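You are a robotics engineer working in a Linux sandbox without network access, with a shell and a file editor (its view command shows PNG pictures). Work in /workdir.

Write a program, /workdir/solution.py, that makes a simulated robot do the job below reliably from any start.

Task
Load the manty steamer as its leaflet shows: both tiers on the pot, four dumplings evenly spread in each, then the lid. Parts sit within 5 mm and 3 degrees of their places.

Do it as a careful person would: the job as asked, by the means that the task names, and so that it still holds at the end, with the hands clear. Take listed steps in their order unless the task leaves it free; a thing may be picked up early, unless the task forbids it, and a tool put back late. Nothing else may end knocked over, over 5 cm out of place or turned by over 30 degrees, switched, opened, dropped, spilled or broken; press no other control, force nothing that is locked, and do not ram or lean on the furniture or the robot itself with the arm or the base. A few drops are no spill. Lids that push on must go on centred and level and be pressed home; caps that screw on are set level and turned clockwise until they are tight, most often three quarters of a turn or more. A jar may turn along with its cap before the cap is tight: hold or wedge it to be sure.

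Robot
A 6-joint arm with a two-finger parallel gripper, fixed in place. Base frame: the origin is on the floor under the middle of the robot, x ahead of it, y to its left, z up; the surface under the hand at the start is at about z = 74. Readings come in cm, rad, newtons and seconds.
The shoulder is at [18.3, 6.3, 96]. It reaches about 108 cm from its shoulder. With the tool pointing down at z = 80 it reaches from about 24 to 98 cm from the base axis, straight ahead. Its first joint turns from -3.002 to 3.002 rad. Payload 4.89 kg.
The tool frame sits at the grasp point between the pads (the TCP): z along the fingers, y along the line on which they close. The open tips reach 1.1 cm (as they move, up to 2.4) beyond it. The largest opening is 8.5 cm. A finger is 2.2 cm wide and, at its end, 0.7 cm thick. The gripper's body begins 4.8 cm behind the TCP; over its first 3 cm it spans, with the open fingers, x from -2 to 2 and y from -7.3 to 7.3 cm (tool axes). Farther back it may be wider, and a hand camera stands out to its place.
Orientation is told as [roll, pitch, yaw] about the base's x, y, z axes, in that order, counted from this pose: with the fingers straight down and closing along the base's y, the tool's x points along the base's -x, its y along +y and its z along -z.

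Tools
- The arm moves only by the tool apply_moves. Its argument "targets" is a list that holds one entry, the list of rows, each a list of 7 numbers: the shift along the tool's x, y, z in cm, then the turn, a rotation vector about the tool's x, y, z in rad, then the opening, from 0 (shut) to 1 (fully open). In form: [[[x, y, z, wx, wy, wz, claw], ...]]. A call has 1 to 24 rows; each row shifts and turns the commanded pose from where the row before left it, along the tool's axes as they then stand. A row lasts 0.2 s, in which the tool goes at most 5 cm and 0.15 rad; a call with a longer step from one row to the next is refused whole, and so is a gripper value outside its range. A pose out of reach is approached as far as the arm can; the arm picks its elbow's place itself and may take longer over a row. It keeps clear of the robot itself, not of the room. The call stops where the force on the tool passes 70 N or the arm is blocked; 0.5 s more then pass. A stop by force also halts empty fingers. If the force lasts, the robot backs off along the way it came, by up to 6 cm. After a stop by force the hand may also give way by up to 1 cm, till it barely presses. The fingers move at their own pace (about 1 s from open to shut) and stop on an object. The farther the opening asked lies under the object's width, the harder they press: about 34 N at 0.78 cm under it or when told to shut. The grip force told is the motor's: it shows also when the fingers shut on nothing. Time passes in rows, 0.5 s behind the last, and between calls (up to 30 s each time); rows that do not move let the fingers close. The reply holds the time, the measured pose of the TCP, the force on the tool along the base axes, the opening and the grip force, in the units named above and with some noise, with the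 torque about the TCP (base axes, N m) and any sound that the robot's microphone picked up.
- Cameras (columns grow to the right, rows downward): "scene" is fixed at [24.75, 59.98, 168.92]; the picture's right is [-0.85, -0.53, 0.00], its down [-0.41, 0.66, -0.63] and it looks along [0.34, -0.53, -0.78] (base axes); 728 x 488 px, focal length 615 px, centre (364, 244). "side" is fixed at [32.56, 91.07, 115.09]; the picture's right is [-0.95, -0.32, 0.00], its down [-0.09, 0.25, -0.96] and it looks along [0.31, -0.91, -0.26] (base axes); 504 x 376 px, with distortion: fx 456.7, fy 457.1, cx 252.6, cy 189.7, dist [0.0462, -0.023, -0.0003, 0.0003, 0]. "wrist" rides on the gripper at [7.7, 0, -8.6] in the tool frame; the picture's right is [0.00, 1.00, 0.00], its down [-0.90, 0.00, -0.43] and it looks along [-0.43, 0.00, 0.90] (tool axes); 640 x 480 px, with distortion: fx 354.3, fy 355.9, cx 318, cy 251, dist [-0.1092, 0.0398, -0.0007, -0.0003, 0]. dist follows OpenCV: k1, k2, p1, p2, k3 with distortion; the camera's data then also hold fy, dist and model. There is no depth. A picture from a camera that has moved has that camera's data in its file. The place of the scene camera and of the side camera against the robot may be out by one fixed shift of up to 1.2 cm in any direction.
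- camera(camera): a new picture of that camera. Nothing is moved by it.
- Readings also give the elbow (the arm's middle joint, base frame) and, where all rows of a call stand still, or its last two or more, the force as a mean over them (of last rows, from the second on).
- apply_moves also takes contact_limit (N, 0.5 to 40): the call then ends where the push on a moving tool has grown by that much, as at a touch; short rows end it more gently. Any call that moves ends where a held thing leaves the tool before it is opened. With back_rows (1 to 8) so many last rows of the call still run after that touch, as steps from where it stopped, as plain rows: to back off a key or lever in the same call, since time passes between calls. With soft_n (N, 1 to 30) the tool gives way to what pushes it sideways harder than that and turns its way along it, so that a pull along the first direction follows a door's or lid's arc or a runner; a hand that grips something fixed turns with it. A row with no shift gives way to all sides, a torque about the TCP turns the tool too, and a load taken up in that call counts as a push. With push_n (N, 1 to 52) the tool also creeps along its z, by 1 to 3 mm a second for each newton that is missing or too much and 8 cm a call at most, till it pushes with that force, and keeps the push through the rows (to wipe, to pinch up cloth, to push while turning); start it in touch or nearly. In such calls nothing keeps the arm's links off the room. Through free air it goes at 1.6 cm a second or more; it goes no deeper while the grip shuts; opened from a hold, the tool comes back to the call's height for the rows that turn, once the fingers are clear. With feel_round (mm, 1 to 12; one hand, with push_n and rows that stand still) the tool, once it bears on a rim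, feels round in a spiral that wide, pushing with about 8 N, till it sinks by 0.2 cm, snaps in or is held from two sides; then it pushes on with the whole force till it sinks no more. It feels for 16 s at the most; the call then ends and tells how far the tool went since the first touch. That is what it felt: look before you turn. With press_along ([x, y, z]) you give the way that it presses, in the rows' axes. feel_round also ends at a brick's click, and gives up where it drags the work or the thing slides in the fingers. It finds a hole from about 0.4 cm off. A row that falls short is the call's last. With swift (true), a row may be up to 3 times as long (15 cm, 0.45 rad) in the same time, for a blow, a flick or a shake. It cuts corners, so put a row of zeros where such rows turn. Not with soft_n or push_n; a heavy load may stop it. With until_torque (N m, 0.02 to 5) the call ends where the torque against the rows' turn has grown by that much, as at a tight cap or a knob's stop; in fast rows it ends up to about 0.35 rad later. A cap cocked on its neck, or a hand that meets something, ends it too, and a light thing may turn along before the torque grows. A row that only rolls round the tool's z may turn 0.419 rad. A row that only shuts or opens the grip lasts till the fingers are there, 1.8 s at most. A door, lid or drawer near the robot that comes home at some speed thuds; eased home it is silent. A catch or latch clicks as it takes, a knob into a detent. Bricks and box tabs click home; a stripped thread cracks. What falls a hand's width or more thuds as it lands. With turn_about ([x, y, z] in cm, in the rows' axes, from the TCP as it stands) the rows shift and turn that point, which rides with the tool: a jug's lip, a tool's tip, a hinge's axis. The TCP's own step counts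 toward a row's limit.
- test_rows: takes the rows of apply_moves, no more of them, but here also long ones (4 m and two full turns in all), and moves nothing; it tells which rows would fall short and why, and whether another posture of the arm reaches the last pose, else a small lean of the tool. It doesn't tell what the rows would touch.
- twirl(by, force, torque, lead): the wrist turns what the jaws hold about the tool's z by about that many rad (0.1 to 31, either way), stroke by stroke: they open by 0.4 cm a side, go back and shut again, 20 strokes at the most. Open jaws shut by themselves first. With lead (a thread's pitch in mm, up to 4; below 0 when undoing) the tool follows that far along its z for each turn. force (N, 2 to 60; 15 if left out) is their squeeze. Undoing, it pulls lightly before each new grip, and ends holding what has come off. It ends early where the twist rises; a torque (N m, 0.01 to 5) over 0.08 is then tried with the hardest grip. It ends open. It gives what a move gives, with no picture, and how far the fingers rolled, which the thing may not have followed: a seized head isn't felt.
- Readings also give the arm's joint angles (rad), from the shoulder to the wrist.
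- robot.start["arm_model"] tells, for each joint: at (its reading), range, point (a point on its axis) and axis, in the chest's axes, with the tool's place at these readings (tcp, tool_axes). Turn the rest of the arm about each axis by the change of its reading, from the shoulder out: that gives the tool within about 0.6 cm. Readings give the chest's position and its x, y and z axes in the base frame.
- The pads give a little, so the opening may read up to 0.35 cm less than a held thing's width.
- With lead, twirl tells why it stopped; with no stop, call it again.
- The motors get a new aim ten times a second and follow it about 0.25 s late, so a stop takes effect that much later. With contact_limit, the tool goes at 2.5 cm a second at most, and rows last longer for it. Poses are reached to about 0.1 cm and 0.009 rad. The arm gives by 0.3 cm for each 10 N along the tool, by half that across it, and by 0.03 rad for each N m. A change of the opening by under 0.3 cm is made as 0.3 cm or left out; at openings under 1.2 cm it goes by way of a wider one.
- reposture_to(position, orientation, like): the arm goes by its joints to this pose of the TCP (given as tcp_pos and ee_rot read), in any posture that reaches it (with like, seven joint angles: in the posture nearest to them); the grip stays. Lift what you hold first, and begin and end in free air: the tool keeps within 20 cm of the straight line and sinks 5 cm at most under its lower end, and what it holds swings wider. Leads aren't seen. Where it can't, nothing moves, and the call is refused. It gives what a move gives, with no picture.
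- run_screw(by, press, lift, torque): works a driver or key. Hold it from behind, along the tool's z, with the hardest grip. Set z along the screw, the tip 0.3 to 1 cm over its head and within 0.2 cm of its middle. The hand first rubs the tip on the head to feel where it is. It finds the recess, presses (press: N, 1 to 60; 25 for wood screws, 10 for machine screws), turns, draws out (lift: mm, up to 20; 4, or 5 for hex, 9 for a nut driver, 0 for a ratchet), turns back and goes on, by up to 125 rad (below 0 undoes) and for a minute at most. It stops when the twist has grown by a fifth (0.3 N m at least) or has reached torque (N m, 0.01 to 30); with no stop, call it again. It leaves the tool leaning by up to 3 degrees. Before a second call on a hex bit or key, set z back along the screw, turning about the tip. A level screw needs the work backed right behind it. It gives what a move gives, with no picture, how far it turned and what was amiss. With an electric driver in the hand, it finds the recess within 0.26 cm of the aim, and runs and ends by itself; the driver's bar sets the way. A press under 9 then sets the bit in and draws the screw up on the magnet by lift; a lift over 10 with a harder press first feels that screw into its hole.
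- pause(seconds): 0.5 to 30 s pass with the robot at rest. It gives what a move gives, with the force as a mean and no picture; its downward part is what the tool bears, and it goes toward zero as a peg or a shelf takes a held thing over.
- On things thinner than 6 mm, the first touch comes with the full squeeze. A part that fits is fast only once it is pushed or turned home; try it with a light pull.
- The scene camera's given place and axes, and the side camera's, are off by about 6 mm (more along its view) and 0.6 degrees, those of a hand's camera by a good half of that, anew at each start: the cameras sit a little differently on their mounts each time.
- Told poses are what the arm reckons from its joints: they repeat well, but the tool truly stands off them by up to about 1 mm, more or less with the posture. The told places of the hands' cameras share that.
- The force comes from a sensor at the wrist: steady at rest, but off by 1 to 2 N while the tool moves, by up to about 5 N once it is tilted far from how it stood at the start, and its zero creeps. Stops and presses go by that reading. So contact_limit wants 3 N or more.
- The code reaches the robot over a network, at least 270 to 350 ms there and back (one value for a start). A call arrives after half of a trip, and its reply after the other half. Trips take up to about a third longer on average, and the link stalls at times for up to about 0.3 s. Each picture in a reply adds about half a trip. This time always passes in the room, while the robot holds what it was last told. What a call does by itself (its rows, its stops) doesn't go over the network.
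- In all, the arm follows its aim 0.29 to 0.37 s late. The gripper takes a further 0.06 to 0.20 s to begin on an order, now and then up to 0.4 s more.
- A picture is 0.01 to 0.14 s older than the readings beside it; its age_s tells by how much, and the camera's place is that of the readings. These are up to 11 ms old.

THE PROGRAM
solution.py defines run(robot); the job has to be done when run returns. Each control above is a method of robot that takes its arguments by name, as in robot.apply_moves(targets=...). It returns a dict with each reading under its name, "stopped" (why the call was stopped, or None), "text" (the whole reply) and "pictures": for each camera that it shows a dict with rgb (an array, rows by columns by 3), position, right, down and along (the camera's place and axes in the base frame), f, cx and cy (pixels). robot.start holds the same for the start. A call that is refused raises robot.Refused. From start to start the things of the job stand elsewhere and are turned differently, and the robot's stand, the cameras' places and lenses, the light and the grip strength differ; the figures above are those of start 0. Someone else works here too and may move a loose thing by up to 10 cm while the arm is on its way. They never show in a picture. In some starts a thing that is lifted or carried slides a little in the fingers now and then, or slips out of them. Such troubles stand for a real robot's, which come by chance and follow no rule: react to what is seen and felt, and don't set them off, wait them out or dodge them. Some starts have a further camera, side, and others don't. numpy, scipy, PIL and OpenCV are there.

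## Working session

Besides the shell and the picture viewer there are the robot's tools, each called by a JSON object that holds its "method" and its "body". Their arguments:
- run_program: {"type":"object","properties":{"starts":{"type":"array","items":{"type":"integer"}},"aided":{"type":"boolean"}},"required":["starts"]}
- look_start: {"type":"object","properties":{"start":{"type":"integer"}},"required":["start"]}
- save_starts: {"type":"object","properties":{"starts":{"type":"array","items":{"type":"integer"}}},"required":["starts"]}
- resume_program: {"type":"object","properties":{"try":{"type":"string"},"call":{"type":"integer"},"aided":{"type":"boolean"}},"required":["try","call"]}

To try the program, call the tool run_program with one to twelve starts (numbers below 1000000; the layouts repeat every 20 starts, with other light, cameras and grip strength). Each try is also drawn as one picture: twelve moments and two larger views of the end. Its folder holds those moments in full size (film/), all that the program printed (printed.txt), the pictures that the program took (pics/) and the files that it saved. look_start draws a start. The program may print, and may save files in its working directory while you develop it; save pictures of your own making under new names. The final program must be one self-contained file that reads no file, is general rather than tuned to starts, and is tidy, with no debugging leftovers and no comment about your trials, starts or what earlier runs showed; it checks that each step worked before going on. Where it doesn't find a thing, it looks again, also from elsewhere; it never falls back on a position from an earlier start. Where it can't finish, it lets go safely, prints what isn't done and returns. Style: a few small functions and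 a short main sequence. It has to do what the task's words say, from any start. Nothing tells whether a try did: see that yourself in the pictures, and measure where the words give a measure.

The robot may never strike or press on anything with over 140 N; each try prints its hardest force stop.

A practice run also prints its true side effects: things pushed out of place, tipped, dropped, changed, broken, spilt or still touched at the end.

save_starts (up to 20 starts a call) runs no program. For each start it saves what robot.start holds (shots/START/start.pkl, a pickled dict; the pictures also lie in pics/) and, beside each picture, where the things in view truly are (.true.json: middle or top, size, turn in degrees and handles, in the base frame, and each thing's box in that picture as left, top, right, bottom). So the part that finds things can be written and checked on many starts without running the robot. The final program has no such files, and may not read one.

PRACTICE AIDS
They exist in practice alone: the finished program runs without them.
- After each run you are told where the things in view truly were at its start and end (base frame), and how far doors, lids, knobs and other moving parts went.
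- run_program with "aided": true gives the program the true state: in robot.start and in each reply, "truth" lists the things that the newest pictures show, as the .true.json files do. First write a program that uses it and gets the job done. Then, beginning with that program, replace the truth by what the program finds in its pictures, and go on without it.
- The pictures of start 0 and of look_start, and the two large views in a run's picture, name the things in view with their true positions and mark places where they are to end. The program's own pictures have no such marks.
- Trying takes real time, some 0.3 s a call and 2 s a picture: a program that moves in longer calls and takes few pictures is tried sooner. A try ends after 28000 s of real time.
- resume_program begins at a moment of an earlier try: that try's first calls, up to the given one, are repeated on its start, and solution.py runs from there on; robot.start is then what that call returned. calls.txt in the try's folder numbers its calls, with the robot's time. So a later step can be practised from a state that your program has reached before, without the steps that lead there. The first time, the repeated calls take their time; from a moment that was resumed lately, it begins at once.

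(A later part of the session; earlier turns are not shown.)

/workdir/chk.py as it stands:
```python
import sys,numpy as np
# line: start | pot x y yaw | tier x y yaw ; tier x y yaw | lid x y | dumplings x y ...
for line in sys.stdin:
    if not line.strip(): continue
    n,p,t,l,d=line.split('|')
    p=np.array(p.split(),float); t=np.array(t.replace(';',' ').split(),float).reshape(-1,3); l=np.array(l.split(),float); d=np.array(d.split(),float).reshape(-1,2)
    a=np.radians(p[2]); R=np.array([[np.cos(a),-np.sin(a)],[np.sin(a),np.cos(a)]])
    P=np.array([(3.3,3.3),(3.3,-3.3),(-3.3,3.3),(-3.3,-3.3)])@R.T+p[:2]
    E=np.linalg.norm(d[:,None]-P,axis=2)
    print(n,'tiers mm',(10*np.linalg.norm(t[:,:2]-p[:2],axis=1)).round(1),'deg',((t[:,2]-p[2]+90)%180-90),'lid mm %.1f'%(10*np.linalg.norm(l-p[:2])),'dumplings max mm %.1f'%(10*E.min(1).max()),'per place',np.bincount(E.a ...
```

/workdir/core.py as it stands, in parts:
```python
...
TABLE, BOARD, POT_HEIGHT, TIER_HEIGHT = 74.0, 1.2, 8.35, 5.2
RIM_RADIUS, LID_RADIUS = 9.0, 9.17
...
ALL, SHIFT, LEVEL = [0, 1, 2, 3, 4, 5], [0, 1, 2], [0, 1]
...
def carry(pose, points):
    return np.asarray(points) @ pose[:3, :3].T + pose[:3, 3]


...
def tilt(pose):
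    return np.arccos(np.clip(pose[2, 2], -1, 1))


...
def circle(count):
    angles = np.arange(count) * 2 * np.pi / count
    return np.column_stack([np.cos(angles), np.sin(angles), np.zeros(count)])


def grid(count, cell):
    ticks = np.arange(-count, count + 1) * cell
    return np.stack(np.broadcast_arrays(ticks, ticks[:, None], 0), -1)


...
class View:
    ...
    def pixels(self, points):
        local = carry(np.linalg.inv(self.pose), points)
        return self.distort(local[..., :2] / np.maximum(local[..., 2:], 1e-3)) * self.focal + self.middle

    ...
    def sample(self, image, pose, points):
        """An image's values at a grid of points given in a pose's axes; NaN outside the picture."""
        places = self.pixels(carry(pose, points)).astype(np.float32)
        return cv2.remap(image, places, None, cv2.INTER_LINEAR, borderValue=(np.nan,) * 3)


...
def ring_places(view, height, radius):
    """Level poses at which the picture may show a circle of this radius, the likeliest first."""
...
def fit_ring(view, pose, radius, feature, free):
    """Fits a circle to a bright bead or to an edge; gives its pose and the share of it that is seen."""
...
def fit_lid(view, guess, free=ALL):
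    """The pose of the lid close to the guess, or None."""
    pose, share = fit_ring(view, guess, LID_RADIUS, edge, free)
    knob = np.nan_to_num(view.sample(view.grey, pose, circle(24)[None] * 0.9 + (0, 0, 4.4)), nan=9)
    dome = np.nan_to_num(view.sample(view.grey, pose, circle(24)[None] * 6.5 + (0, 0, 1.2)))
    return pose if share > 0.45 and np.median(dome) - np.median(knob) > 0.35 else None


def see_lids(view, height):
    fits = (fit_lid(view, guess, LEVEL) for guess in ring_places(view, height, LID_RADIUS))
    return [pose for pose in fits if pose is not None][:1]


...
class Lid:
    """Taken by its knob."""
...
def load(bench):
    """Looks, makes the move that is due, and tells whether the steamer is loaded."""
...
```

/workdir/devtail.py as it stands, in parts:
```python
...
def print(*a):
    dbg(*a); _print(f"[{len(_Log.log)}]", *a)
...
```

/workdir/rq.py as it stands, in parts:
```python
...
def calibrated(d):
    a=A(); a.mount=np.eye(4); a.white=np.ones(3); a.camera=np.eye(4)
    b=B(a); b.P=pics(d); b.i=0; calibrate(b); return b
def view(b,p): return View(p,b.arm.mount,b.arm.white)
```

{"method": "run_program", "body": {"starts": [400,401,402,403,404,405,406,407,408,409]}}

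```text
start 400: the program ran to its end; ended at 549 s after 262 calls; force stops 0; side effects: none; picture: runs/039_start400/film.png
truly, at the start (base frame, cm): steamer pot middle [52.6, -13.4, 78.2], turned -88.0 degrees; steamer tier middle [42.0, 12.5, 76.8], turned -90.0 degrees; frozen dumpling middle [46.0, -31.0, 76.9], turned -87.0 degrees; frozen dumpling middle [47.4, -39.5, 76.9], turned 44.0 degrees; frozen dumpling middle [44.6, -47.2, 76.9], turned -176.0 degrees; frozen dumpling middle [47.1, -57.6, 76.9], turned -157.0 degrees; steamer tier middle [63.0, 12.5, 76.8], turned -90.0 degrees; frozen dumpling middle [37.7, -27.1, 76.3], turned 52.0 degrees; frozen dumpling middle [31.3, -39.3, 76.3], turned 96.0 degrees; frozen dumpling middle [36.8, -47.2, 76.9], turned 12.0 degrees; frozen dumpling middle [33.4, -54.6, 76.9], turned 36.0 degrees; steamer lid middle [63.7, -36.8, 76.9], turned -88.0 degrees; dumpling board middle [40.7, -43.5, 74.6], turned -90.0 degrees
truly, at the end (base frame, cm): steamer pot middle [52.6, -13.4, 78.2], turned -88.0 degrees; steamer tier middle [52.7, -13.3, 88.9], turned -88.0 degrees; frozen dumpling middle [56.0, -16.6, 83.6], turned -87.0 degrees; frozen dumpling middle [49.3, -16.7, 83.6], turned 154.0 degrees; frozen dumpling middle [55.9, -9.9, 83.6], turned -76.0 degrees; frozen dumpling middle [56.0, -16.6, 88.2], turned -127.0 degrees; steamer tier middle [52.6, -13.4, 84.3], turned -88.0 degrees; frozen dumpling middle [55.7, -9.9, 88.2], turned 2.0 degrees; frozen dumpling middle [49.5, -16.6, 88.2], turned 151.0 degrees; frozen dumpling middle [49.1, -10.2, 83.6], turned 41.0 degrees; frozen dumpling middle [49.2, -10.1, 88.2], turned 49.0 degrees; steamer lid middle [52.7, -13.3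, 93.6], turned -56.0 degrees
truly, parts that move: pink bun box left inner wall turns from 90 (shut) to 0 (open) degrees: 0 at the start, 0 to 0 on the way, 0 at the end; pink bun box left wall top turns from 90 (shut) to 0 (open) degrees: 0 at the start, 0 to 0 on the way, 0 at the end; pink bun box right front ear turns from 90 (shut) to 0 (open) degrees: -0 at the start, -0 to -0 on the way, -0 at the end; pink bun box right wall top turns from 90 (shut) to 0 (open) degrees: 0 at the start, 0 to 0 on the way, 0 at the end; pink bun box right outer wall turns from 90 (shut) to 0 (open) degrees: 0 at the start, 0 to 0 on the way, 0 at the end; pink bun box front wall turns from 90 (shut) to 0 (open) degrees: 0 at the start, 0 to 0 on the way, 0 at the end
Setback: the dumpling has slipped out of the fingers.

start 401: the program ran to its end; ended at 483 s after 246 calls; force stops 0; side effects: none; picture: runs/039_start401/film.png
truly, at the start (base frame, cm): steamer pot middle [55.5, -24.7, 78.2], turned -87.0 degrees; steamer tier middle [35.8, 7.6, 76.8], turned -92.0 degrees; frozen dumpling middle [38.9, -34.4, 76.9], turned -133.0 degrees; frozen dumpling middle [39.9, -43.8, 76.9], turned 96.0 degrees; frozen dumpling middle [39.6, -52.2, 76.9], turned -176.0 degrees; frozen dumpling middle [40.6, -65.3, 76.2], turned -143.0 degrees; steamer tier middle [56.8, 9.4, 76.8], turned -93.0 degrees; frozen dumpling middle [29.5, -35.2, 76.9], turned 14.0 degrees; frozen dumpling middle [31.5, -43.1, 76.9], turned 139.0 degrees; frozen dumpling middle [31.8, -52.2, 76.9], turned 12.0 degrees; frozen dumpling middle [26.0, -62.8, 76.2], turned 29.0 degrees; steamer lid middle [57.8, -51.0, 76.9], turned 159.0 degrees; dumpling board middle [35.7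, -48.5, 74.6], turned -90.0 degrees; bun box leaflet middle [86.4, -36.0, 88.3], turned -90.0 degrees
truly, at the end (base frame, cm): steamer pot middle [55.5, -24.7, 78.2], turned -87.0 degrees; steamer tier middle [55.6, -24.8, 88.9], turned -87.0 degrees; frozen dumpling middle [59.1, -28.0, 83.6], turned -113.0 degrees; frozen dumpling middle [52.4, -28.2, 83.6], turned -154.0 degrees; frozen dumpling middle [58.7, -21.3, 83.6], turned 95.0 degrees; frozen dumpling middle [59.1, -28.1, 88.2], turned -90.0 degrees; steamer tier middle [55.6, -24.8, 84.3], turned -88.0 degrees; frozen dumpling middle [58.7, -21.3, 88.2], turned -46.0 degrees; frozen dumpling middle [52.1, -21.6, 88.2], turned 169.0 degrees; frozen dumpling middle [52.2, -21.6, 83.6], turned 41.0 degrees; frozen dumpling middle [52.5, -28.0, 88.2], turned -111.0 degrees; steamer lid middle [55.5, -24.8, 93.6], turned -168.0 degrees; bun box leaflet middle [86.4, -36.0, 88.3], turned -90.0 degrees
truly, parts that move: pink bun box left inner wall turns from 90 (shut) to 0 (open) degrees: 0 at the start, 0 to 0 on the way, 0 at the end; pink bun box left wall top turns from 90 (shut) to 0 (open) degrees: 0 at the start, 0 to 0 on the way, 0 at the end; pink bun box right front ear turns from 90 (shut) to 0 (open) degrees: -0 at the start, -0 to -0 on the way, -0 at the end; pink bun box right outer wall turns from 90 (shut) to 0 (open) degrees: 0 at the start, 0 to 0 on the way, 0 at the end; pink bun box right wall top turns from 90 (shut) to 0 (open) degrees: 0 at the start, 0 to 0 on the way, 0 at the end
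Setback: the dumpling is no longer where it was.

start 402: the program ran to its end; ended at 455 s after 247 calls; force stops 0; side effects: none; picture: runs/039_start402/film.png
truly, at the start (base frame, cm): steamer pot middle [70.4, -19.1, 78.2], turned 8.0 degrees; steamer tier middle [51.2, 8.0, 76.8], turned -87.0 degrees; frozen dumpling middle [56.0, -35.4, 76.9], turned -72.0 degrees; frozen dumpling middle [57.1, -44.8, 76.9], turned 44.0 degrees; frozen dumpling middle [54.6, -52.2, 76.9], turned -176.0 degrees; frozen dumpling middle [56.0, -62.5, 76.9], turned 39.0 degrees; steamer tier middle [75.9, 2.6, 76.8], turned -178.0 degrees; frozen dumpling middle [46.8, -37.4, 76.9], turned -82.0 degrees; frozen dumpling middle [46.8, -44.8, 76.9], turned -35.0 degrees; frozen dumpling middle [46.8, -52.2, 76.9], turned 12.0 degrees; frozen dumpling middle [41.0, -64.3, 75.7], turned -76.0 degrees; steamer lid middle [74.5, -44.2, 76.9], turned 160.0 degrees; checked towel middle [56.9, 32.2, 76.0], its own corners [[53.9, 39.1, 74.1], [66.3, 34.1, 74.1], [68.5, 24.7, 74.1], [46.6, 30.2, 74.2]], 22% lying open
truly, at the end (base frame, cm): steamer pot middle [70.4, -19.1, 78.2], turned 8.0 degrees; steamer tier middle [70.5, -19.3, 88.9], turned -173.0 degrees; frozen dumpling middle [73.3, -15.5, 83.6], turned 29.0 degrees; frozen dumpling middle [74.2, -22.0, 83.6], turned 64.0 degrees; frozen dumpling middle [66.8, -16.4, 83.6], turned -176.0 degrees; frozen dumpling middle [67.6, -22.9, 83.6], turned -24.0 degrees; steamer tier middle [70.5, -19.1, 84.3], turned -173.0 degrees; frozen dumpling middle [73.4, -15.6, 88.2], turned 28.0 degrees; frozen dumpling middle [74.1, -22.1, 88.2], turned -15.0 degrees; frozen dumpling middle [66.8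, -16.5, 88.2], turned 42.0 degrees; frozen dumpling middle [67.6, -23.0, 88.2], turned -106.0 degrees; steamer lid middle [70.5, -19.2, 93.6], turned -163.0 degrees
truly, parts that move: pink bun box right front ear turns from 90 (shut) to 0 (open) degrees: -0 at the start, -0 to -0 on the way, -0 at the end; pink bun box front wall turns from 90 (shut) to 0 (open) degrees: 0 at the start, 0 to 0 on the way, 0 at the end; pink bun box left front ear turns from 90 (shut) to 0 (open) degrees: -0 at the start, -0 to -0 on the way, -0 at the end

start 403: the program ran to its end; ended at 472 s after 248 calls; force stops 0; side effects: none; picture: runs/039_start403/film.png
truly, at the start (base frame, cm): steamer pot middle [69.6, -15.8, 78.2], turned -89.0 degrees; steamer tier middle [51.8, 11.3, 76.8], turned -95.0 degrees; frozen dumpling middle [54.6, -32.4, 76.9], turned 90.0 degrees; frozen dumpling middle [54.6, -39.8, 76.9], turned 137.0 degrees; frozen dumpling middle [54.6, -47.2, 76.9], turned -176.0 degrees; frozen dumpling middle [60.4, -59.2, 75.7], turned -74.0 degrees; steamer tier middle [75.2, 13.3, 76.8], turned -95.0 degrees; frozen dumpling middle [41.4, -32.2, 76.3], turned 102.0 degrees; frozen dumpling middle [46.8, -39.8, 76.9], turned -35.0 degrees; frozen dumpling middle [46.8, -47.2, 76.9], turned 12.0 degrees; frozen dumpling middle [44.1, -58.1, 76.9], turned -35.0 degrees; steamer lid middle [74.3, -43.7, 76.9], turned -97.0 degrees; dumpling board middle [50.7, -43.5, 74.6], turned -90.0 degrees
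truly, at the end (base frame, cm): steamer pot middle [69.6, -15.8, 78.2], turned -89.0 degrees; steamer tier middle [69.8, -15.7, 88.9], turned -88.0 degrees; frozen dumpling middle [73.1, -19.0, 83.6], turned 99.0 degrees; frozen dumpling middle [72.9, -12.4, 83.6], turned -124.0 degrees; frozen dumpling middle [73.2, -19.0, 88.2], turned -176.0 degrees; frozen dumpling middle [73.0, -12.4, 88.2], turned 36.0 degrees; steamer tier middle [69.7, -15.8, 84.3], turned -88.0 degrees; frozen dumpling middle [66.4, -19.1, 83.6], turned 155.0 degrees; frozen dumpling middle [66.3, -12.6, 83.6], turned -15.0 degrees; frozen dumpling middle [66.6, -19.1, 88.2], turned 123.0 degrees; frozen dumpling middle [66.5, -12.6, 88.2], turned -5.0 degrees; steamer lid middle [69.7, -15.7, 93.6], turned -65.0 degrees
truly, parts that move: light switch rocker turns from -7 (shut) to 7 (open) degrees: 7 at the start, 7 to 7 on the way, 7 at the end; pink bun box right front ear turns from 90 (shut) to 0 (open) degrees: -0 at the start, -0 to -0 on the way, -0 at the end
Setback: the dumpling is no longer where it was.

start 404: the program ran to its end; ended at 512 s after 263 calls; force stops 0; side effects: none; picture: runs/039_start404/film.png
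truly, at the start (base frame, cm): steamer pot middle [53.6, -29.0, 78.2], turned -84.0 degrees; steamer tier middle [42.0, -2.5, 76.8], turned -90.0 degrees; frozen dumpling middle [44.6, -47.4, 76.9], turned 90.0 degrees; frozen dumpling middle [44.6, -54.8, 76.9], turned 137.0 degrees; frozen dumpling middle [45.0, -64.0, 76.9], turned -75.0 degrees; frozen dumpling middle [47.7, -72.6, 76.9], turned 50.0 degrees; steamer tier middle [65.8, -1.7, 76.8], turned -8.0 degrees; frozen dumpling middle [32.0, -42.5, 76.2], turned 1.0 degrees; frozen dumpling middle [33.0, -52.3, 76.9], turned 90.0 degrees; frozen dumpling middle [36.8, -62.2, 76.9], turned 12.0 degrees; frozen dumpling middle [35.6, -71.7, 76.9], turned -132.0 degrees; steamer lid middle [65.4, -56.5, 76.9], turned -23.0 degrees; steamer leaflet middle [88.8, 9.3, 88.3], turned -93.0 degrees; checked towel middle [46.9, 22.2, 76.0], its own corners [[43.9, 29.1, 74.1], [56.3, 24.2, 74.1], [58.5, 14.7, 74.1], [36.6, 20.2, 74.2]], 22% lying open
truly, at the end (base frame, cm): steamer pot middle [53.6, -29.0, 78.2], turned -84.0 degrees; steamer tier middle [53.5, -29.0, 84.3], turned -84.0 degrees; frozen dumpling middle [57.2, -31.9, 83.6], turned 110.0 degrees; frozen dumpling middle [56.3, -25.3, 83.6], turned 77.0 degrees; frozen dumpling middle [57.1, -32.0, 88.2], turned -55.0 degrees; frozen dumpling middle [50.5, -32.7, 88.2], turned -10.0 degrees; steamer tier middle [53.5, -29.0, 88.9], turned -84.0 degrees; frozen dumpling middle [50.6, -32.4, 83.6], turned 98.0 degrees; frozen dumpling middle [50.0, -26.1, 83.6], turned 120.0 degrees; frozen dumpling middle [49.8, -26.1, 88.2], turned 82.0 degrees; frozen dumpling middle [56.3, -25.4, 88.2], turned -177.0 degrees; steamer lid middle [53.5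, -29.0, 93.6], turned -16.0 degrees
Setback: the tier is no longer where it was.
Setback: the dumpling has slipped out of the fingers.

start 405: the program ran to its end; ended at 846 s after 425 calls; force stops 0; side effects: none; picture: runs/039_start405/film.png
truly, at the start (base frame, cm): steamer pot middle [68.3, -14.5, 78.2], turned -90.0 degrees; steamer tier middle [56.7, 11.7, 76.8], turned -87.0 degrees; frozen dumpling middle [54.9, -31.3, 76.9], turned 154.0 degrees; frozen dumpling middle [59.2, -39.8, 76.9], turned 139.0 degrees; frozen dumpling middle [59.5, -47.2, 76.9], turned -174.0 degrees; frozen dumpling middle [58.0, -60.4, 76.2], turned 105.0 degrees; steamer tier middle [79.6, 13.8, 76.8], turned -90.0 degrees; frozen dumpling middle [47.8, -31.9, 76.9], turned 167.0 degrees; frozen dumpling middle [48.6, -41.2, 76.9], turned -149.0 degrees; frozen dumpling middle [50.7, -50.1, 76.9], turned -163.0 degrees; frozen dumpling middle [48.2, -60.1, 76.3], turned 21.0 degrees; steamer lid middle [78.9, -46.3, 76.9], turned -70.0 degrees; dumpling board middle [55.4, -43.6, 74.6], turned -88.0 degrees
truly, at the end (base frame, cm): steamer pot middle [68.3, -14.5, 78.2], turned -90.0 degrees; steamer tier middle [68.2, -14.6, 84.3], turned -91.0 degrees; frozen dumpling middle [65.0, -11.2, 83.6], turned 134.0 degrees; frozen dumpling middle [71.6, -11.2, 83.6], turned 63.0 degrees; frozen dumpling middle [65.0, -17.8, 83.6], turned -74.0 degrees; frozen dumpling middle [65.0, -11.2, 88.2], turned 155.0 degrees; steamer tier middle [68.2, -14.5, 88.9], turned -90.0 degrees; frozen dumpling middle [71.6, -17.8, 88.2], turned -84.0 degrees; frozen dumpling middle [65.0, -17.8, 88.2], turned -49.0 degrees; frozen dumpling middle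 [71.6, -17.7, 83.6], turned -143.0 degrees; frozen dumpling middle [71.7, -11.0, 88.2], turned 175.0 degrees; steamer lid middle [68.1, -14.5, 93.6], turned -40.0 degrees
Setback: the tier is no longer where it was.
Setback: the dumpling has slipped out of the fingers.

start 406: the program ran to its end; ended at 582 s after 309 calls; force stops 0; side effects: none; picture: runs/039_start406/film.png
truly, at the start (base frame, cm): steamer pot middle [47.7, -18.9, 78.2], turned -89.0 degrees; steamer tier middle [36.8, 7.5, 76.8], turned -88.0 degrees; frozen dumpling middle [39.6, -37.4, 76.9], turned 90.0 degrees; frozen dumpling middle [42.3, -44.5, 76.9], turned 165.0 degrees; frozen dumpling middle [39.6, -52.2, 76.9], turned -176.0 degrees; frozen dumpling middle [35.8, -62.4, 76.9], turned 25.0 degrees; steamer tier middle [60.0, 9.8, 76.8], turned -88.0 degrees; frozen dumpling middle [32.2, -34.1, 76.9], turned 84.0 degrees; frozen dumpling middle [31.1, -43.4, 76.9], turned 131.0 degrees; frozen dumpling middle [28.5, -52.8, 76.9], turned 87.0 degrees; frozen dumpling middle [25.8, -61.7, 76.2], turned 8.0 degrees; steamer lid middle [61.7, -50.1, 76.9], turned -113.0 degrees; steamer leaflet middle [82.5, 8.3, 88.3], turned -84.0 degrees
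truly, at the end (base frame, cm): steamer pot middle [47.7, -18.9, 78.2], turned -89.0 degrees; steamer tier middle [47.7, -18.9, 84.3], turned -88.0 degrees; frozen dumpling middle [51.1, -22.2, 83.6], turned 110.0 degrees; frozen dumpling middle [44.5, -22.4, 83.6], turned -85.0 degrees; frozen dumpling middle [44.3, -15.8, 83.6], turned -146.0 degrees; frozen dumpling middle [44.6, -22.5, 88.2], turned 155.0 degrees; steamer tier middle [47.8, -19.0, 88.9], turned -88.0 degrees; frozen dumpling middle [44.3, -15.9, 88.2], turned 103.0 degrees; frozen dumpling middle [50.9, -15.5, 83.6], turned 71.0 degrees; frozen dumpling middle [51.1, -22.2, 88.2], turned 126.0 degrees; frozen dumpling middle [51.0, -15.6, 88.2], turned -124.0 degrees; steamer lid middle [61.7, -50.1, 76.9], turned -113.0 degrees; bun box leaflet middle [86.4, -36.0, 88.3], turned -90.0 degrees; dumpling board middle [35.7, -48.5, 74.6], turned -90.0 degrees; kefir jar lid middle [55.2, -78.2, 74.7], turned 90.0 degrees; kefir jar lid middle [47.0, -78.2, 74.7], turned 90.0 degrees
Setback: the lid is no longer where it was.
Setback: the lid is no longer where it was.
Setback: the lid is no longer where it was.
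Setback: the lid is no longer where it was.
Setback: the lid is no longer where it was.
Setback: the lid is no longer where it was.
Setback: the lid is no longer where it was.
Setback: the lid is no longer where it was.
Not done: 2 of 2 tiers are on, the top one with 4 of 4 dumplings, and the lid is not.

start 407: the program ran to its end; ended at 466 s after 239 calls; force stops 0; side effects: none; picture: runs/039_start407/film.png
truly, at the start (base frame, cm): steamer pot middle [69.0, -18.1, 78.2], turned -18.0 degrees; steamer tier middle [52.4, 8.6, 76.8], turned -89.0 degrees; frozen dumpling middle [57.7, -38.0, 76.9], turned 159.0 degrees; frozen dumpling middle [59.3, -45.2, 76.3], turned -87.0 degrees; frozen dumpling middle [53.3, -52.1, 76.9], turned -178.0 degrees; frozen dumpling middle [54.7, -62.7, 76.9], turned 80.0 degrees; steamer tier middle [73.0, 7.5, 76.8], turned -90.0 degrees; frozen dumpling middle [45.0, -34.0, 76.9], turned 19.0 degrees; frozen dumpling middle [44.2, -42.2, 76.9], turned -73.0 degrees; frozen dumpling middle [45.5, -51.9, 76.9], turned 10.0 degrees; frozen dumpling middle [46.4, -64.7, 76.3], turned -96.0 degrees; steamer lid middle [73.5, -51.7, 76.9], turned -4.0 degrees; dumpling board middle [49.5, -48.3, 74.6], turned -92.0 degrees
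truly, at the end (base frame, cm): steamer pot middle [69.1, -18.1, 78.2], turned -18.0 degrees; steamer tier middle [69.0, -17.9, 88.9], turned -18.0 degrees; frozen dumpling middle [73.2, -15.7, 83.6], turned -121.0 degrees; frozen dumpling middle [71.2, -22.1, 83.6], turned -147.0 degrees; frozen dumpling middle [66.9, -13.9, 83.6], turned 162.0 degrees; frozen dumpling middle [64.9, -20.0, 83.6], turned -180.0 degrees; steamer tier middle [69.0, -17.9, 84.3], turned -18.0 degrees; frozen dumpling middle [73.2, -15.7, 88.2], turned 99.0 degrees; frozen dumpling middle [71.1, -22.1, 88.2], turned -74.0 degrees; frozen dumpling middle [66.9, -13.9, 88.2], turned 20.0 degrees; frozen dumpling middle [64.7, -20.1, 88.2], turned -170.0 degrees; steamer lid middle [68.9, -18.0, 93.6], turned 38.0 degrees
truly, parts that move: light switch rocker turns from -7 (shut) to 7 (open) degrees: 7 at the start, 7 to 7 on the way, 7 at the end; pink bun box left front ear turns from 90 (shut) to 0 (open) degrees: -0 at the start, -0 to -0 on the way, -0 at the end

start 408: the program ran to its end; ended at 804 s after 440 calls; force stops 0; side effects: none; picture: runs/039_start408/film.png
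truly, at the start (base frame, cm): steamer pot middle [62.1, -15.0, 78.2], turned -173.0 degrees; steamer tier middle [51.6, 10.2, 76.8], turned -87.0 degrees; frozen dumpling middle [55.0, -30.9, 76.9], turned -108.0 degrees; frozen dumpling middle [57.7, -39.5, 76.9], turned 23.0 degrees; frozen dumpling middle [53.5, -46.8, 76.9], turned 179.0 degrees; frozen dumpling middle [57.0, -54.0, 76.9], turned -164.0 degrees; steamer tier middle [75.7, 6.7, 76.8], turned -179.0 degrees; frozen dumpling middle [41.4, -28.4, 76.3], turned 43.0 degrees; frozen dumpling middle [46.4, -38.8, 76.9], turned -40.0 degrees; frozen dumpling middle [45.8, -46.2, 76.9], turned 7.0 degrees; frozen dumpling middle [45.3, -56.3, 76.9], turned -160.0 degrees; steamer lid middle [75.1, -38.9, 76.9], turned -70.0 degrees; dumpling board middle [49.9, -42.8, 74.6], turned -95.0 degrees
truly, at the end (base frame, cm): steamer pot middle [61.7, -15.1, 78.2], turned -173.0 degrees; steamer tier middle [61.8, -15.1, 84.3], turned -173.0 degrees; frozen dumpling middle [65.5, -18.1, 83.6], turned -117.0 degrees; frozen dumpling middle [58.0, -12.4, 83.6], turned 53.0 degrees; frozen dumpling middle [64.8, -11.3, 88.2], turned -82.0 degrees; frozen dumpling middle [58.1, -12.3, 88.2], turned -144.0 degrees; steamer tier middle [62.0, -15.1, 88.9], turned -173.0 degrees; frozen dumpling middle [64.6, -11.3, 83.6], turned 95.0 degrees; frozen dumpling middle [58.9, -18.6, 83.6], turned 69.0 degrees; frozen dumpling middle [65.6, -18.0, 88.2], turned 33.0 degrees; frozen dumpling middle [58.9, -19.0, 88.2], turned 142.0 degrees; steamer lid middle [61.9, -15.2, 93.6], turned -63.0 degrees
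truly, parts that move: light switch rocker turns from -7 (shut) to 7 (open) degrees: 7 at the start, 7 to 7 on the way, 7 at the end; pink bun box left back ear turns from 90 (shut) to 0 (open) degrees: 0 at the start, 0 to 0 on the way, 0 at the end; pink bun box left front ear turns from 90 (shut) to 0 (open) degrees: -0 at the start, -0 to -0 on the way, -0 at the end; pink bun box right front ear turns from 90 (shut) to 0 (open) degrees: -0 at the start, -0 to -0 on the way, -0 at the end; pink bun box right outer wall turns from 90 (shut) to 0 (open) degrees: 0 at the start, 0 to 0 on the way, 0 at the end; pink bun box right inner wall turns from 90 (shut) to 0 (open) degrees: 0 at the start, 0 to 0 on the way, 0 at the end
Setback: the tier has slipped out of the fingers.
Setback: the dumpling has slipped out of the fingers.

start 409: the program ran to its end; ended at 454 s after 233 calls; force stops 0; side effects: none; picture: runs/039_start409/film.png
truly, at the start (base frame, cm): steamer pot middle [50.4, -14.2, 78.2], turned -93.0 degrees; steamer tier middle [41.1, 12.5, 76.8], turned -87.0 degrees; frozen dumpling middle [42.8, -32.5, 76.9], turned 95.0 degrees; frozen dumpling middle [43.5, -39.9, 76.9], turned 142.0 degrees; frozen dumpling middle [44.2, -47.3, 76.9], turned -171.0 degrees; frozen dumpling middle [47.1, -59.6, 76.4], turned 114.0 degrees; steamer tier middle [63.7, 15.9, 76.8], turned -91.0 degrees; frozen dumpling middle [35.1, -33.2, 76.9], turned -77.0 degrees; frozen dumpling middle [35.7, -40.6, 76.9], turned -30.0 degrees; frozen dumpling middle [36.4, -48.0, 76.9], turned 17.0 degrees; frozen dumpling middle [33.6, -58.9, 76.9], turned 173.0 degrees; steamer lid middle [63.8, -41.5, 76.9], turned -104.0 degrees
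truly, at the end (base frame, cm): steamer pot middle [50.4, -14.2, 78.2], turned -93.0 degrees; steamer tier middle [50.3, -14.1, 84.3], turned -93.0 degrees; frozen dumpling middle [47.2, -10.8, 83.6], turned 85.0 degrees; frozen dumpling middle [53.8, -10.9, 83.6], turned -48.0 degrees; frozen dumpling middle [46.9, -17.3, 83.6], turned -92.0 degrees; frozen dumpling middle [53.9, -11.0, 88.2], turned -120.0 degrees; steamer tier middle [50.4, -14.1, 88.9], turned -93.0 degrees; frozen dumpling middle [47.0, -17.3, 88.2], turned 24.0 degrees; frozen dumpling middle [53.6, -17.7, 88.2], turned -9.0 degrees; frozen dumpling middle [53.6, -17.6, 83.6], turned 37.0 degrees; frozen dumpling middle [47.3, -10.7, 88.2], turned -157.0 degrees; steamer lid middle [50.3, -14.2, 93.6], turned -77.0 degrees
truly, parts that move: pink bun box right front ear turns from 90 (shut) to 0 (open) degrees: -0 at the start, -0 to -0 on the way, -0 at the end; pink bun box right wall top turns from 90 (shut) to 0 (open) degrees: 0 at the start, 0 to 0 on the way, 0 at the end; light switch rocker turns from -7 (shut) to 7 (open) degrees: 7 at the start, 7 to 7 on the way, 7 at the end; pink bun box left inner wall turns from 90 (shut) to 0 (open) degrees: 0 at the start, 0 to 0 on the way, 0 at the end; pink bun box left wall top turns from 90 (shut) to 0 (open) degrees: 0 at the start, 0 to 0 on the way, 0 at the end
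```

```bash
cd /workdir && md5sum solution.py final.py && python3 chk.py <<'E'
400|52.6 -13.4 -88|52.7 -13.3 -88;52.6 -13.4 -88|52.7 -13.3|56.0 -16.6 49.3 -16.7 55.9 -9.9 56.0 -16.6 55.7 -9.9 49.5 -16.6 49.1 -10.2 49.2 -10.1
401|55.5 -24.7 -87|55.6 -24.8 -87;55.6 -24.8 -88|55.5 -24.8|59.1 -28.0 52.4 -28.2 58.7 -21.3 59.1 -28.1 58.7 -21.3 52.1 -21.6 52.2 -21.6 52.5 -28.0
402|70.4 -19.1 8|70.5 -19.3 -173;70.5 -19.1 -173|70.5 -19.2|73.3 -15.5 74.2 -22.0 66.8 -16.4 67.6 -22.9 73.4 -15.6 74.1 -22.1 66.8 -16.5 67.6 -23.0
403|69.6 -15.8 -89|69.8 -15.7 -88;69.7 -15.8 -88|69.7 -15.7|73.1 -19.0 72.9 -12.4 73.2 -19.0 73.0 -12.4 66.4 -19.1 66.3 -12.6 66.6 -19.1 66.5 -12.6
404|53.6 -29.0 -84|53.5 -29.0 -84;53.5 -29.0 -84|53.5 -29.0|57.2 -31.9 56.3 -25.3 57.1 -32.0 50.5 -32.7 50.6 -32.4 50.0 -26.1 49.8 -26.1 56.3 -25.4
405|68.3 -14.5 -90|68.2 -14.6 -91;68.2 -14.5 -90|68.1 -14.5|65.0 -11.2 71.6 -11.2 65.0 -17.8 65.0 -11.2 71.6 -17.8 65.0 -17.8 71.6 -17.7 71.7 -11.0
407|69.1 -18.1 -18|69.0 -17.9 -18;69.0 -17.9 -18|68.9 -18.0|73.2 -15.7 71.2 -22.1 66.9 -13.9 64.9 -20.0 73.2 -15.7 71.1 -22.1 66.9 -13.9 64.7 -20.1
408|61.7 -15.1 -173|61.8 -15.1 -173;62.0 -15.1 -173|61.9 -15.2|65.5 -18.1 58.0 -12.4 64.8 -11.3 58.1 -12.3 64.6 -11.3 58.9 -18.6 65.6 -18.0 58.9 -19.0
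409|50.4 -14.2 -93|50.3 -14.1 -93;50.4 -14.1 -93|50.3 -14.2|47.2 -10.8 53.8 -10.9 46.9 -17.3 53.9 -11.0 47.0 -17.3 53.6 -17.7 53.6 -17.6 47.3 -10.7
E
ls runs/039_start406 ; ls runs/039_start406/pics | tail -30; tail -40 runs/039_start406/calls.txt | cut -c1-160; cat rq.py
```

```text
ab9500b78c654358d811c2adb7eb6806  solution.py
ab9500b78c654358d811c2adb7eb6806  final.py
400 tiers mm [1.4 0. ] deg [0. 0.] lid mm 1.4 dumplings max mm 2.3 per place [2 2 2 2]
401 tiers mm [1.4 1.4] deg [ 0. -1.] lid mm 1.0 dumplings max mm 3.1 per place [2 2 2 2]
402 tiers mm [2.2 1. ] deg [-1. -1.] lid mm 1.4 dumplings max mm 3.0 per place [2 2 2 2]
403 tiers mm [2.2 1. ] deg [1. 1.] lid mm 1.4 dumplings max mm 2.6 per place [2 2 2 2]
404 tiers mm [1. 1.] deg [0. 0.] lid mm 1.0 dumplings max mm 2.5 per place [2 2 2 2]
405 tiers mm [1.4 1. ] deg [-1.  0.] lid mm 2.0 dumplings max mm 2.2 per place [2 2 2 2]
407 tiers mm [2.2 2.2] deg [0. 0.] lid mm 2.2 dumplings max mm 2.9 per place [2 2 2 2]
408 tiers mm [1. 3.] deg [0. 0.] lid mm 2.2 dumplings max mm 2.6 per place [2 2 2 2]
409 tiers mm [1.4 1. ] deg [0. 0.] lid mm 1.0 dumplings max mm 1.9 per place [2 2 2 2]
calls.txt
film
film.png
pics
printed.txt
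solution.py
287_wrist.json
287_wrist.png
291_wrist.json
291_wrist.png
296_wrist.json
296_wrist.png
300_wrist.json
300_wrist.png
305_wrist.json
305_wrist.png
310_wrist.json
310_wrist.png
314_wrist.json
314_wrist.png
318_wrist.json
318_wrist.png
323_wrist.json
323_wrist.png
328_wrist.json
328_wrist.png
332_wrist.json
332_wrist.png
337_wrist.json
337_wrist.png
341_wrist.json
341_wrist.png
345_wrist.json
345_wrist.png
350_wrist.json
350_wrist.png
270 529.7 s test_rows
271 533.1 s apply_moves
272 533.5 s camera
273 534.5 s test_rows
274 534.8 s test_rows
275 538.3 s apply_moves
276 538.7 s camera
277 539.5 s test_rows
278 539.9 s test_rows
279 540.3 s test_rows
280 543.7 s apply_moves
281 544.2 s camera
282 546.4 s apply_moves
283 546.8 s test_rows
284 550.2 s apply_moves
285 550.6 s camera
286 551.6 s test_rows
287 552.0 s test_rows
288 555.5 s apply_moves
289 555.9 s camera
290 556.6 s test_rows
291 557.0 s test_rows
292 557.5 s test_rows
293 560.9 s apply_moves
294 561.3 s camera
295 563.5 s apply_moves
296 563.9 s test_rows
297 567.4 s apply_moves
298 567.8 s camera
299 568.9 s test_rows
300 569.3 s test_rows
301 572.7 s apply_moves
302 573.0 s camera
303 573.7 s test_rows
304 574.1 s test_rows
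305 574.5 s test_rows
306 578.0 s apply_moves
307 578.4 s camera
308 580.7 s apply_moves
309 582.2 s apply_moves
"""offline: calibration and views from a run's pics/ folder"""
import glob,json,cv2,numpy as np,core
from core import *
np.set_printoptions(precision=2,suppress=True,linewidth=200)
def pics(d):
    out=[]
    for f in sorted(glob.glob(d+'/pics/*_wrist.png')):
        p=json.load(open(f[:-3]+'json')); p['rgb']=cv2.imread(f)[...,::-1].copy(); p['n']=int(f.split('/')[-1][:3]); out.append(p)
    return out
class B(Bench):
    def look_from(s,hand):
        s.i+=1; return View(s.P[s.i],s.arm.mount,s.arm.white)
class A: pass
def calibrated(d):
    a=A(); a.mount=np.eye(4); a.white=np.ones(3); a.camera=np.eye(4)
    b=B(a); b.P=pics(d); b.i=0; calibrate(b); return b
def view(b,p): return View(p,b.arm.mount,b.arm.white)
```

```bash
cd /workdir && ls runs/039_start406/pics/*.png | tail -34 | xargs -n1 basename | tr '\n' ' '; python3 - <<'E'
import cv2,glob,numpy as np
fs=sorted(glob.glob('runs/039_start406/pics/*_wrist.png'))[-6:]
ims=[cv2.imread(f) for f in fs]
cv2.imwrite('v/a.png',np.vstack([np.hstack(ims[:3]),np.hstack(ims[3:])]))
E
```

```text
200_wrist.png 203_wrist.png 215_wrist.png 218_wrist.png 222_wrist.png 225_wrist.png 227_wrist.png 229_wrist.png 232_wrist.png 235_wrist.png 246_wrist.png 250_wrist.png 255_wrist.png 259_wrist.png 264_wrist.png 269_wrist.png 273_wrist.png 277_wrist.png 283_wrist.png 287_wrist.png 291_wrist.png 296_wrist.png 300_wrist.png 305_wrist.png 310_wrist.png 314_wrist.png 318_wrist.png 323_wrist.png 328_wrist.png 332_wrist.png 337_wrist.png 341_wrist.png 345_wrist.png 350_wrist.png 
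```

View /workdir/v/a.png

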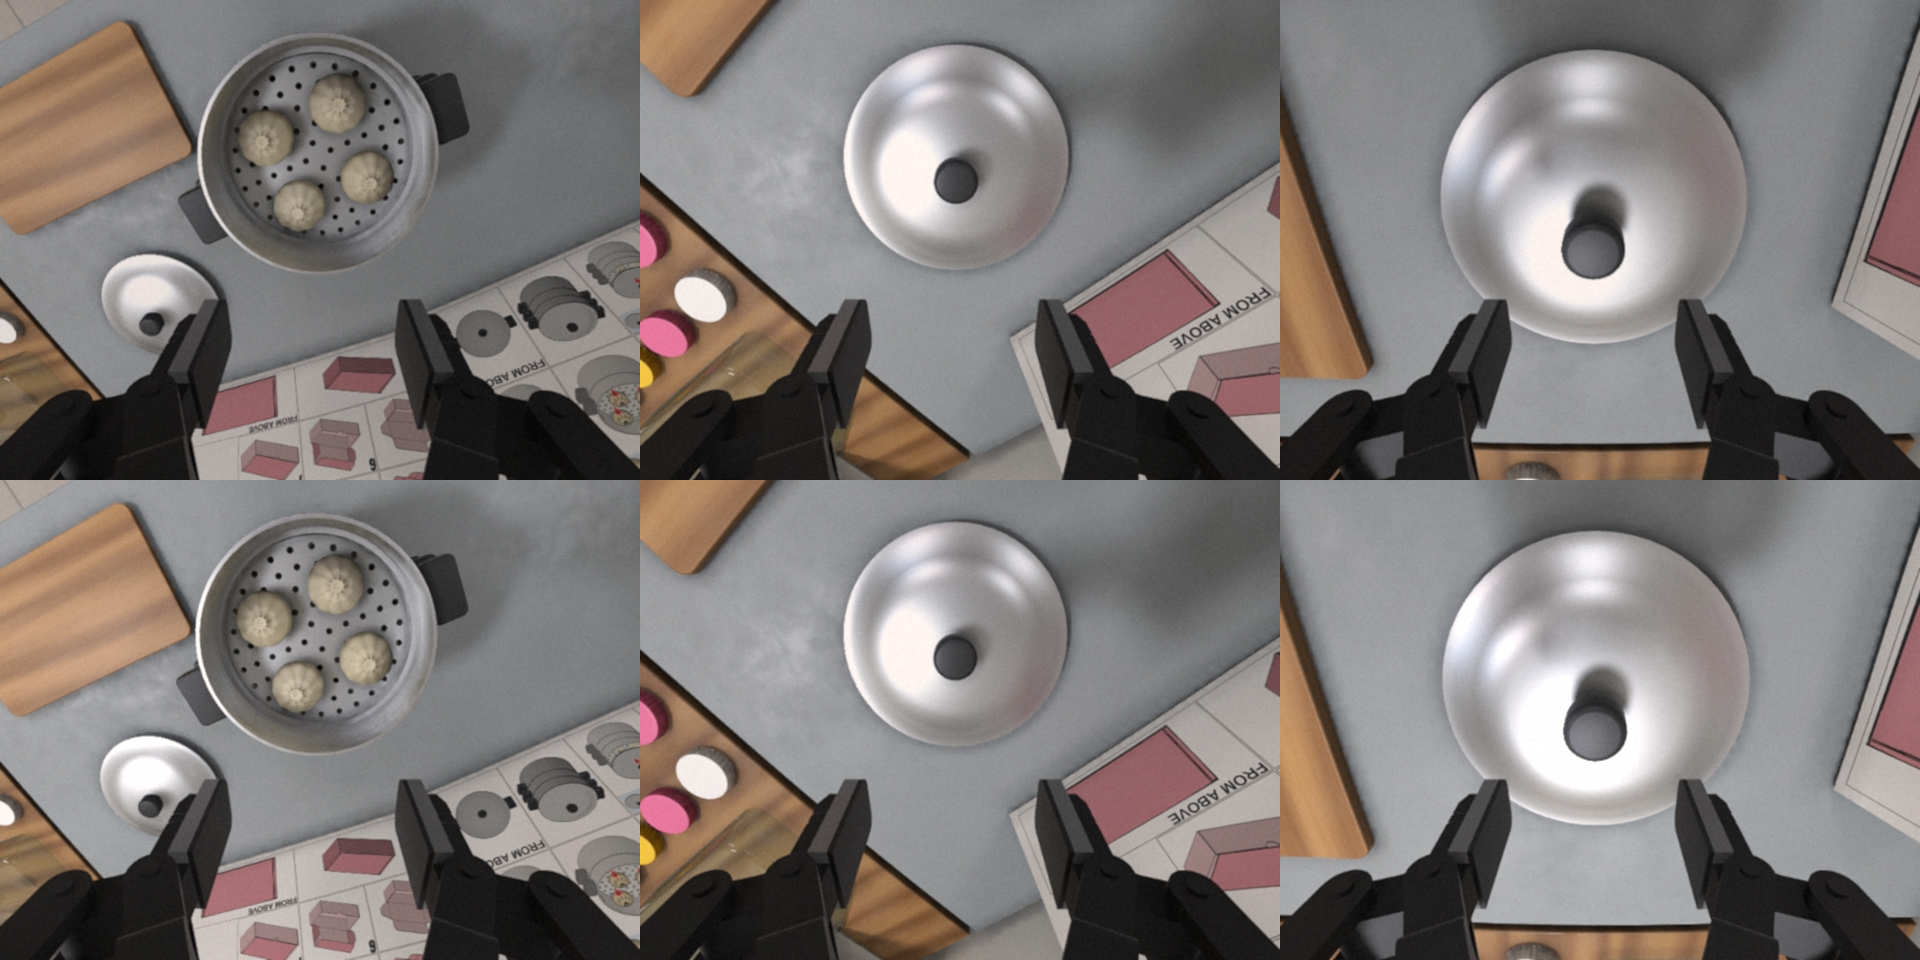

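```bash
cd /workdir && cat > t20.py <<'E'
from rq import *
b=calibrated('runs/039_start406')
P={p['n']:p for p in b.P}
print(b.table)
ns=sorted(P)[-24:]
for i in range(0,24,3):
    v1,v2=view(b,P[ns[i+1]]),view(b,P[ns[i+2]])
    l=see_lids(v1,b.table+Lid.stand)
    if not l: print(ns[i+1],'none'); continue
    p1,s1=fit_ring(v1,l[0],LID_RADIUS,edge,LEVEL)
    p2,s2=fit_ring(v2,l[0],LID_RADIUS,edge,ALL)
    p3,s3=fit_ring(v2,l[0],LID_RADIUS,edge,LEVEL)
    print(ns[i+1],l[0][:3,3],round(s1,2),'|',p2[:3,3],round(tilt(p2),3),round(s2,2),'|',p3[:3,3],round(s3,2),fit_lid(v2,l[0]) is not None)
E
python3 t20.py
```

```text
74.0653513614574
250 [ 61.72 -50.21  75.29] 0.68 | [ 61.78 -50.1   75.41] 0.004 0.92 | [ 61.77 -50.11  75.29] 0.63 False
264 [ 61.74 -50.21  75.29] 0.71 | [ 61.76 -50.12  75.39] 0.006 0.88 | [ 61.76 -50.12  75.29] 0.6 False
277 [ 61.72 -50.21  75.29] 0.68 | [ 61.77 -50.11  75.42] 0.004 0.93 | [ 61.78 -50.11  75.29] 0.6 False
291 [ 61.74 -50.21  75.29] 0.72 | [ 61.76 -50.11  75.39] 0.005 0.93 | [ 61.76 -50.11  75.29] 0.67 False
305 [ 61.71 -50.22  75.29] 0.7 | [ 61.77 -50.11  75.39] 0.004 0.91 | [ 61.77 -50.11  75.29] 0.62 False
318 [ 61.72 -50.23  75.29] 0.61 | [ 61.74 -50.08  75.4 ] 0.006 0.9 | [ 61.74 -50.08  75.29] 0.61 False
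332 [ 61.71 -50.19  75.29] 0.81 | [ 61.79 -50.11  75.41] 0.006 0.93 | [ 61.78 -50.12  75.29] 0.59 False
345 [ 61.74 -50.19  75.29] 0.98 | [ 61.77 -50.11  75.4 ] 0.005 0.91 | [ 61.77 -50.12  75.29] 0.62 False
```

```bash
cd /workdir && cat > t21.py <<'E'
from rq import *
b=calibrated('runs/039_start406')
P={p['n']:p for p in b.P}
ns=sorted(P)[-24:]
for i in range(0,24,3):
    v1,v2=view(b,P[ns[i+1]]),view(b,P[ns[i+2]])
    l=see_lids(v1,b.table+Lid.stand)
    for v in (v1,v2):
        pose,s=fit_ring(v,l[0],LID_RADIUS,edge,ALL)
        knob = np.nan_to_num(v.sample(v.grey, pose, circle(24)[None] * 0.9 + (0, 0, 4.4)), nan=9)
        dome = np.nan_to_num(v.sample(v.grey, pose, circle(24)[None] * 6.5 + (0, 0, 1.2)))
        print(round(np.median(dome),2),round(np.median(knob),2),round(np.median(dome)-np.median(knob),2),end=' | ')
    print()
im=v2.rgb[...,::-1].astype(np.uint8).copy()
for pts,c in ((circle(24)*0.9+(0,0,4.4),(0,0,255)),(circle(24)*6.5+(0,0,1.2),(0,255,0)),(circle(60)*LID_RADIUS,(255,0,0))):
    for x,y in v2.pixels(carry(pose,pts)): cv2.circle(im,(int(x),int(y)),1,c,-1)
cv2.imwrite('v/a.png',cv2.resize(im,None,fx=2,fy=2))
E
python3 t21.py
```

```text
5.19 4.4 0.79 | 4.96 4.67 0.29 | 
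5.13 4.35 0.78 | 5.02 4.72 0.31 | 
5.2 4.4 0.8 | 5.07 4.77 0.3 | 
5.15 4.37 0.77 | 5.04 4.74 0.3 | 
5.03 4.24 0.79 | 5.02 4.71 0.31 | 
5.12 4.34 0.78 | 4.96 4.66 0.3 | 
5.09 4.33 0.77 | 4.99 4.69 0.3 | 
5.11 4.32 0.79 | 5.11 4.8 0.31 | 
```

View /workdir/v/a.png

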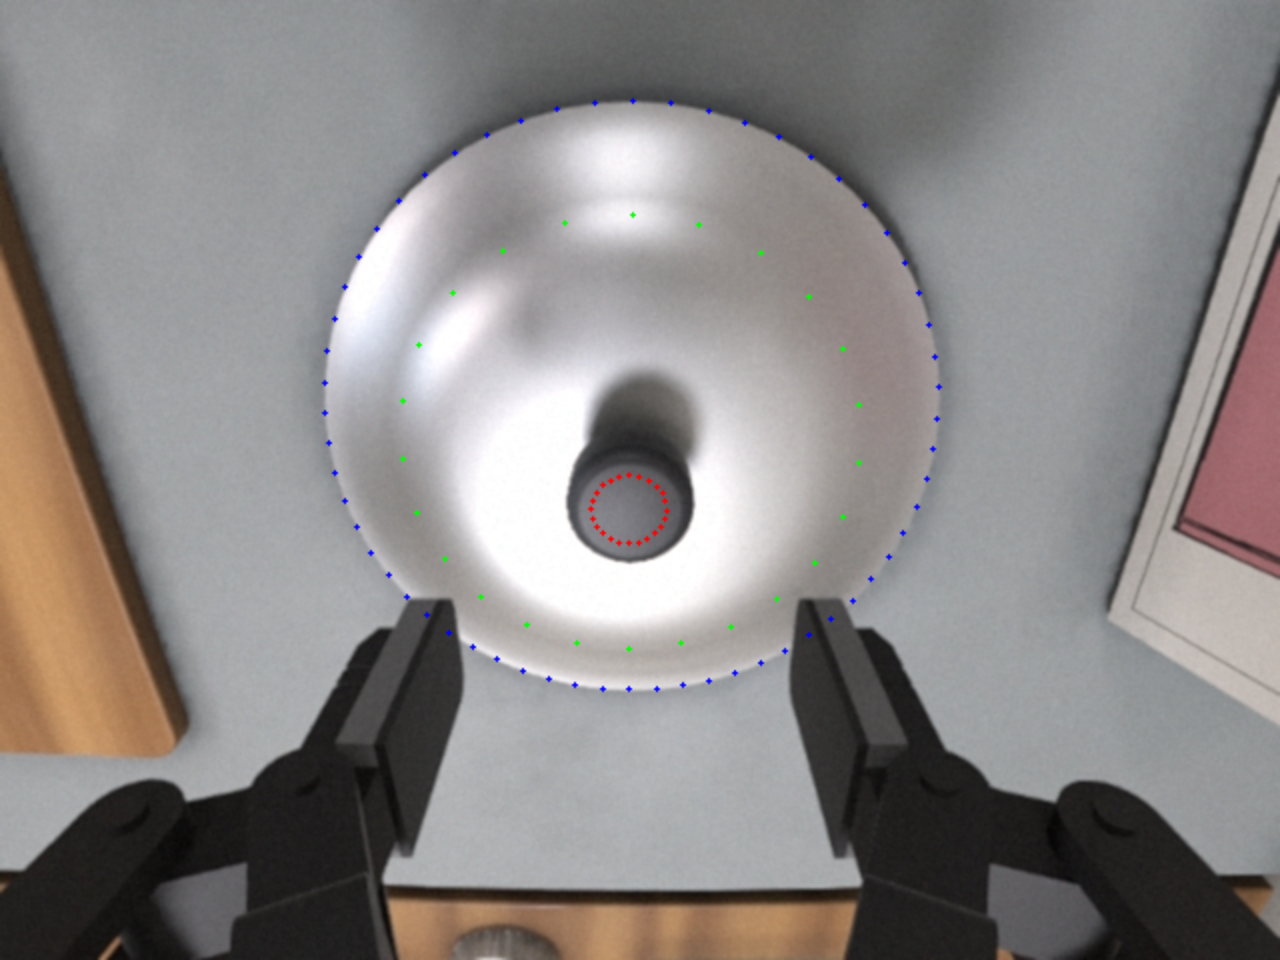

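```bash
cd /workdir && cat > t22.py <<'E'
import sys,pickle,os
os.environ['OMP_NUM_THREADS']='1'
from rq import *
cv2.setNumThreads(1)
from multiprocessing import Pool
def work(d):
    try: b=calibrated(d)
    except Exception as e: return []
    out=[]
    P=b.P[1:16]+b.P[-12:]
    for p in P:
        v=view(b,p)
        for h in (b.table+Lid.stand,b.table+POT_HEIGHT+9.2+Lid.seat):
            if v.eye[2]-h<10: continue
            for g in ring_places(v,h,LID_RADIUS)[:3]:
                pose,s=fit_ring(v,g,LID_RADIUS,edge,LEVEL)
                if s<=0.3: continue
                pose2,s2=fit_ring(v,pose,LID_RADIUS,edge,ALL)
                if s<=0.45 and s2<=0.45: continue
                if s<=0.45: pose=pose2
                rad=np.arange(0.3,3.3,0.1)
                polar=v.sample(v.grey,pose,circle(24)[:,None]*rad[:,None]+(0,0,4.4))
                dome=v.sample(v.grey,pose,circle(24)[None]*6.5+(0,0,1.2))[0]
                th=np.nan_to_num(v.sample(v.rgb,pose,grid(32,0.32)+(0,0,3))).astype(np.uint8)
                out.append((d,p['n'],h-b.table,s,s2,polar,dome,th))
    return out
if __name__=='__main__':
    ds=sorted(glob.glob('runs/029_*')+glob.glob('runs/030_*')+glob.glob('runs/039_*'))
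    with Pool(2) as pool: r=sum(pool.map(work,ds,1),[])
    pickle.dump(r,open('knobs.pkl','wb')); print(len(r))
E
time python3 t22.py
```

```text
724
real	5m17.423s
user	10m4.736s
sys	0m10.698s
```

```bash
cd /workdir && cat > t23.py <<'E'
import pickle,numpy as np,cv2,warnings
warnings.simplefilter('ignore')
r=pickle.load(open('knobs.pkl','rb'))
rad=np.arange(0.3,3.3,0.1)
def I(x): return int(round((x-0.3)/0.1))
def old(e): return np.median(np.nan_to_num(e[6]))-np.median(np.nan_to_num(e[5][:,I(0.9)],nan=9))
def new(e):
    p=e[5]
    return np.median(np.nan_to_num(p[:,I(2.0):I(2.6)].max(1)-p[:,I(0.7):I(1.4)].min(1)))
def new2(e):
    p=e[5]
    return np.median(np.nan_to_num(p[:,I(2.3)]-p[:,I(0.9)]))
S=np.array([(old(e),new(e),new2(e),e[3],e[4]) for e in r])
o=np.argsort(S[:,2])
print(np.histogram(S[:,2],np.arange(-1,2,0.1))[0]);print(np.histogram(S[:,1],np.arange(-1,2,0.1))[0]);print(np.histogram(S[:,0],np.arange(-1,2,0.1))[0])
sel=[i for i in o if 0.1<S[i,2]<0.75 or (S[i,0]>0.35)!=(S[i,2]>0.4)]
print(len(sel))
T=[]
for i in sel[:120]:
    t=cv2.resize(r[i][7][...,::-1],(130,130)).copy()
    cv2.putText(t,'%.2f %.2f %.2f'%tuple(S[i,:3]),(1,11),0,0.42,(0,255,255),1); cv2.putText(t,'%s %d'%(r[i][0][-3:],r[i][1]),(1,125),0,0.4,(0,255,0),1)
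    T.append(t)
while len(T)%12: T.append(T[0]*0)
cv2.imwrite('v/a.png',np.vstack([np.hstack(T[k:k+12]) for k in range(0,len(T),12)]))
E
python3 t23.py
```

```text
[  0   0   0   0   0   0   1   0  17 161 111  34  23   7   3   5  37 123
 128  71   1   2   0   0   0   0   0   0   0]
[  0   0   0   0   0   0   0   0   0  54 197  27  20  30  15   2   3  21
 152  95  89  16   1   2   0   0   0   0   0]
[ 1  1  3  8  7 16 34 78 84 59 17  4  2  7 14 43 50 85 62 66 36  9 12 19
  2  0  0  0  0]
173
```

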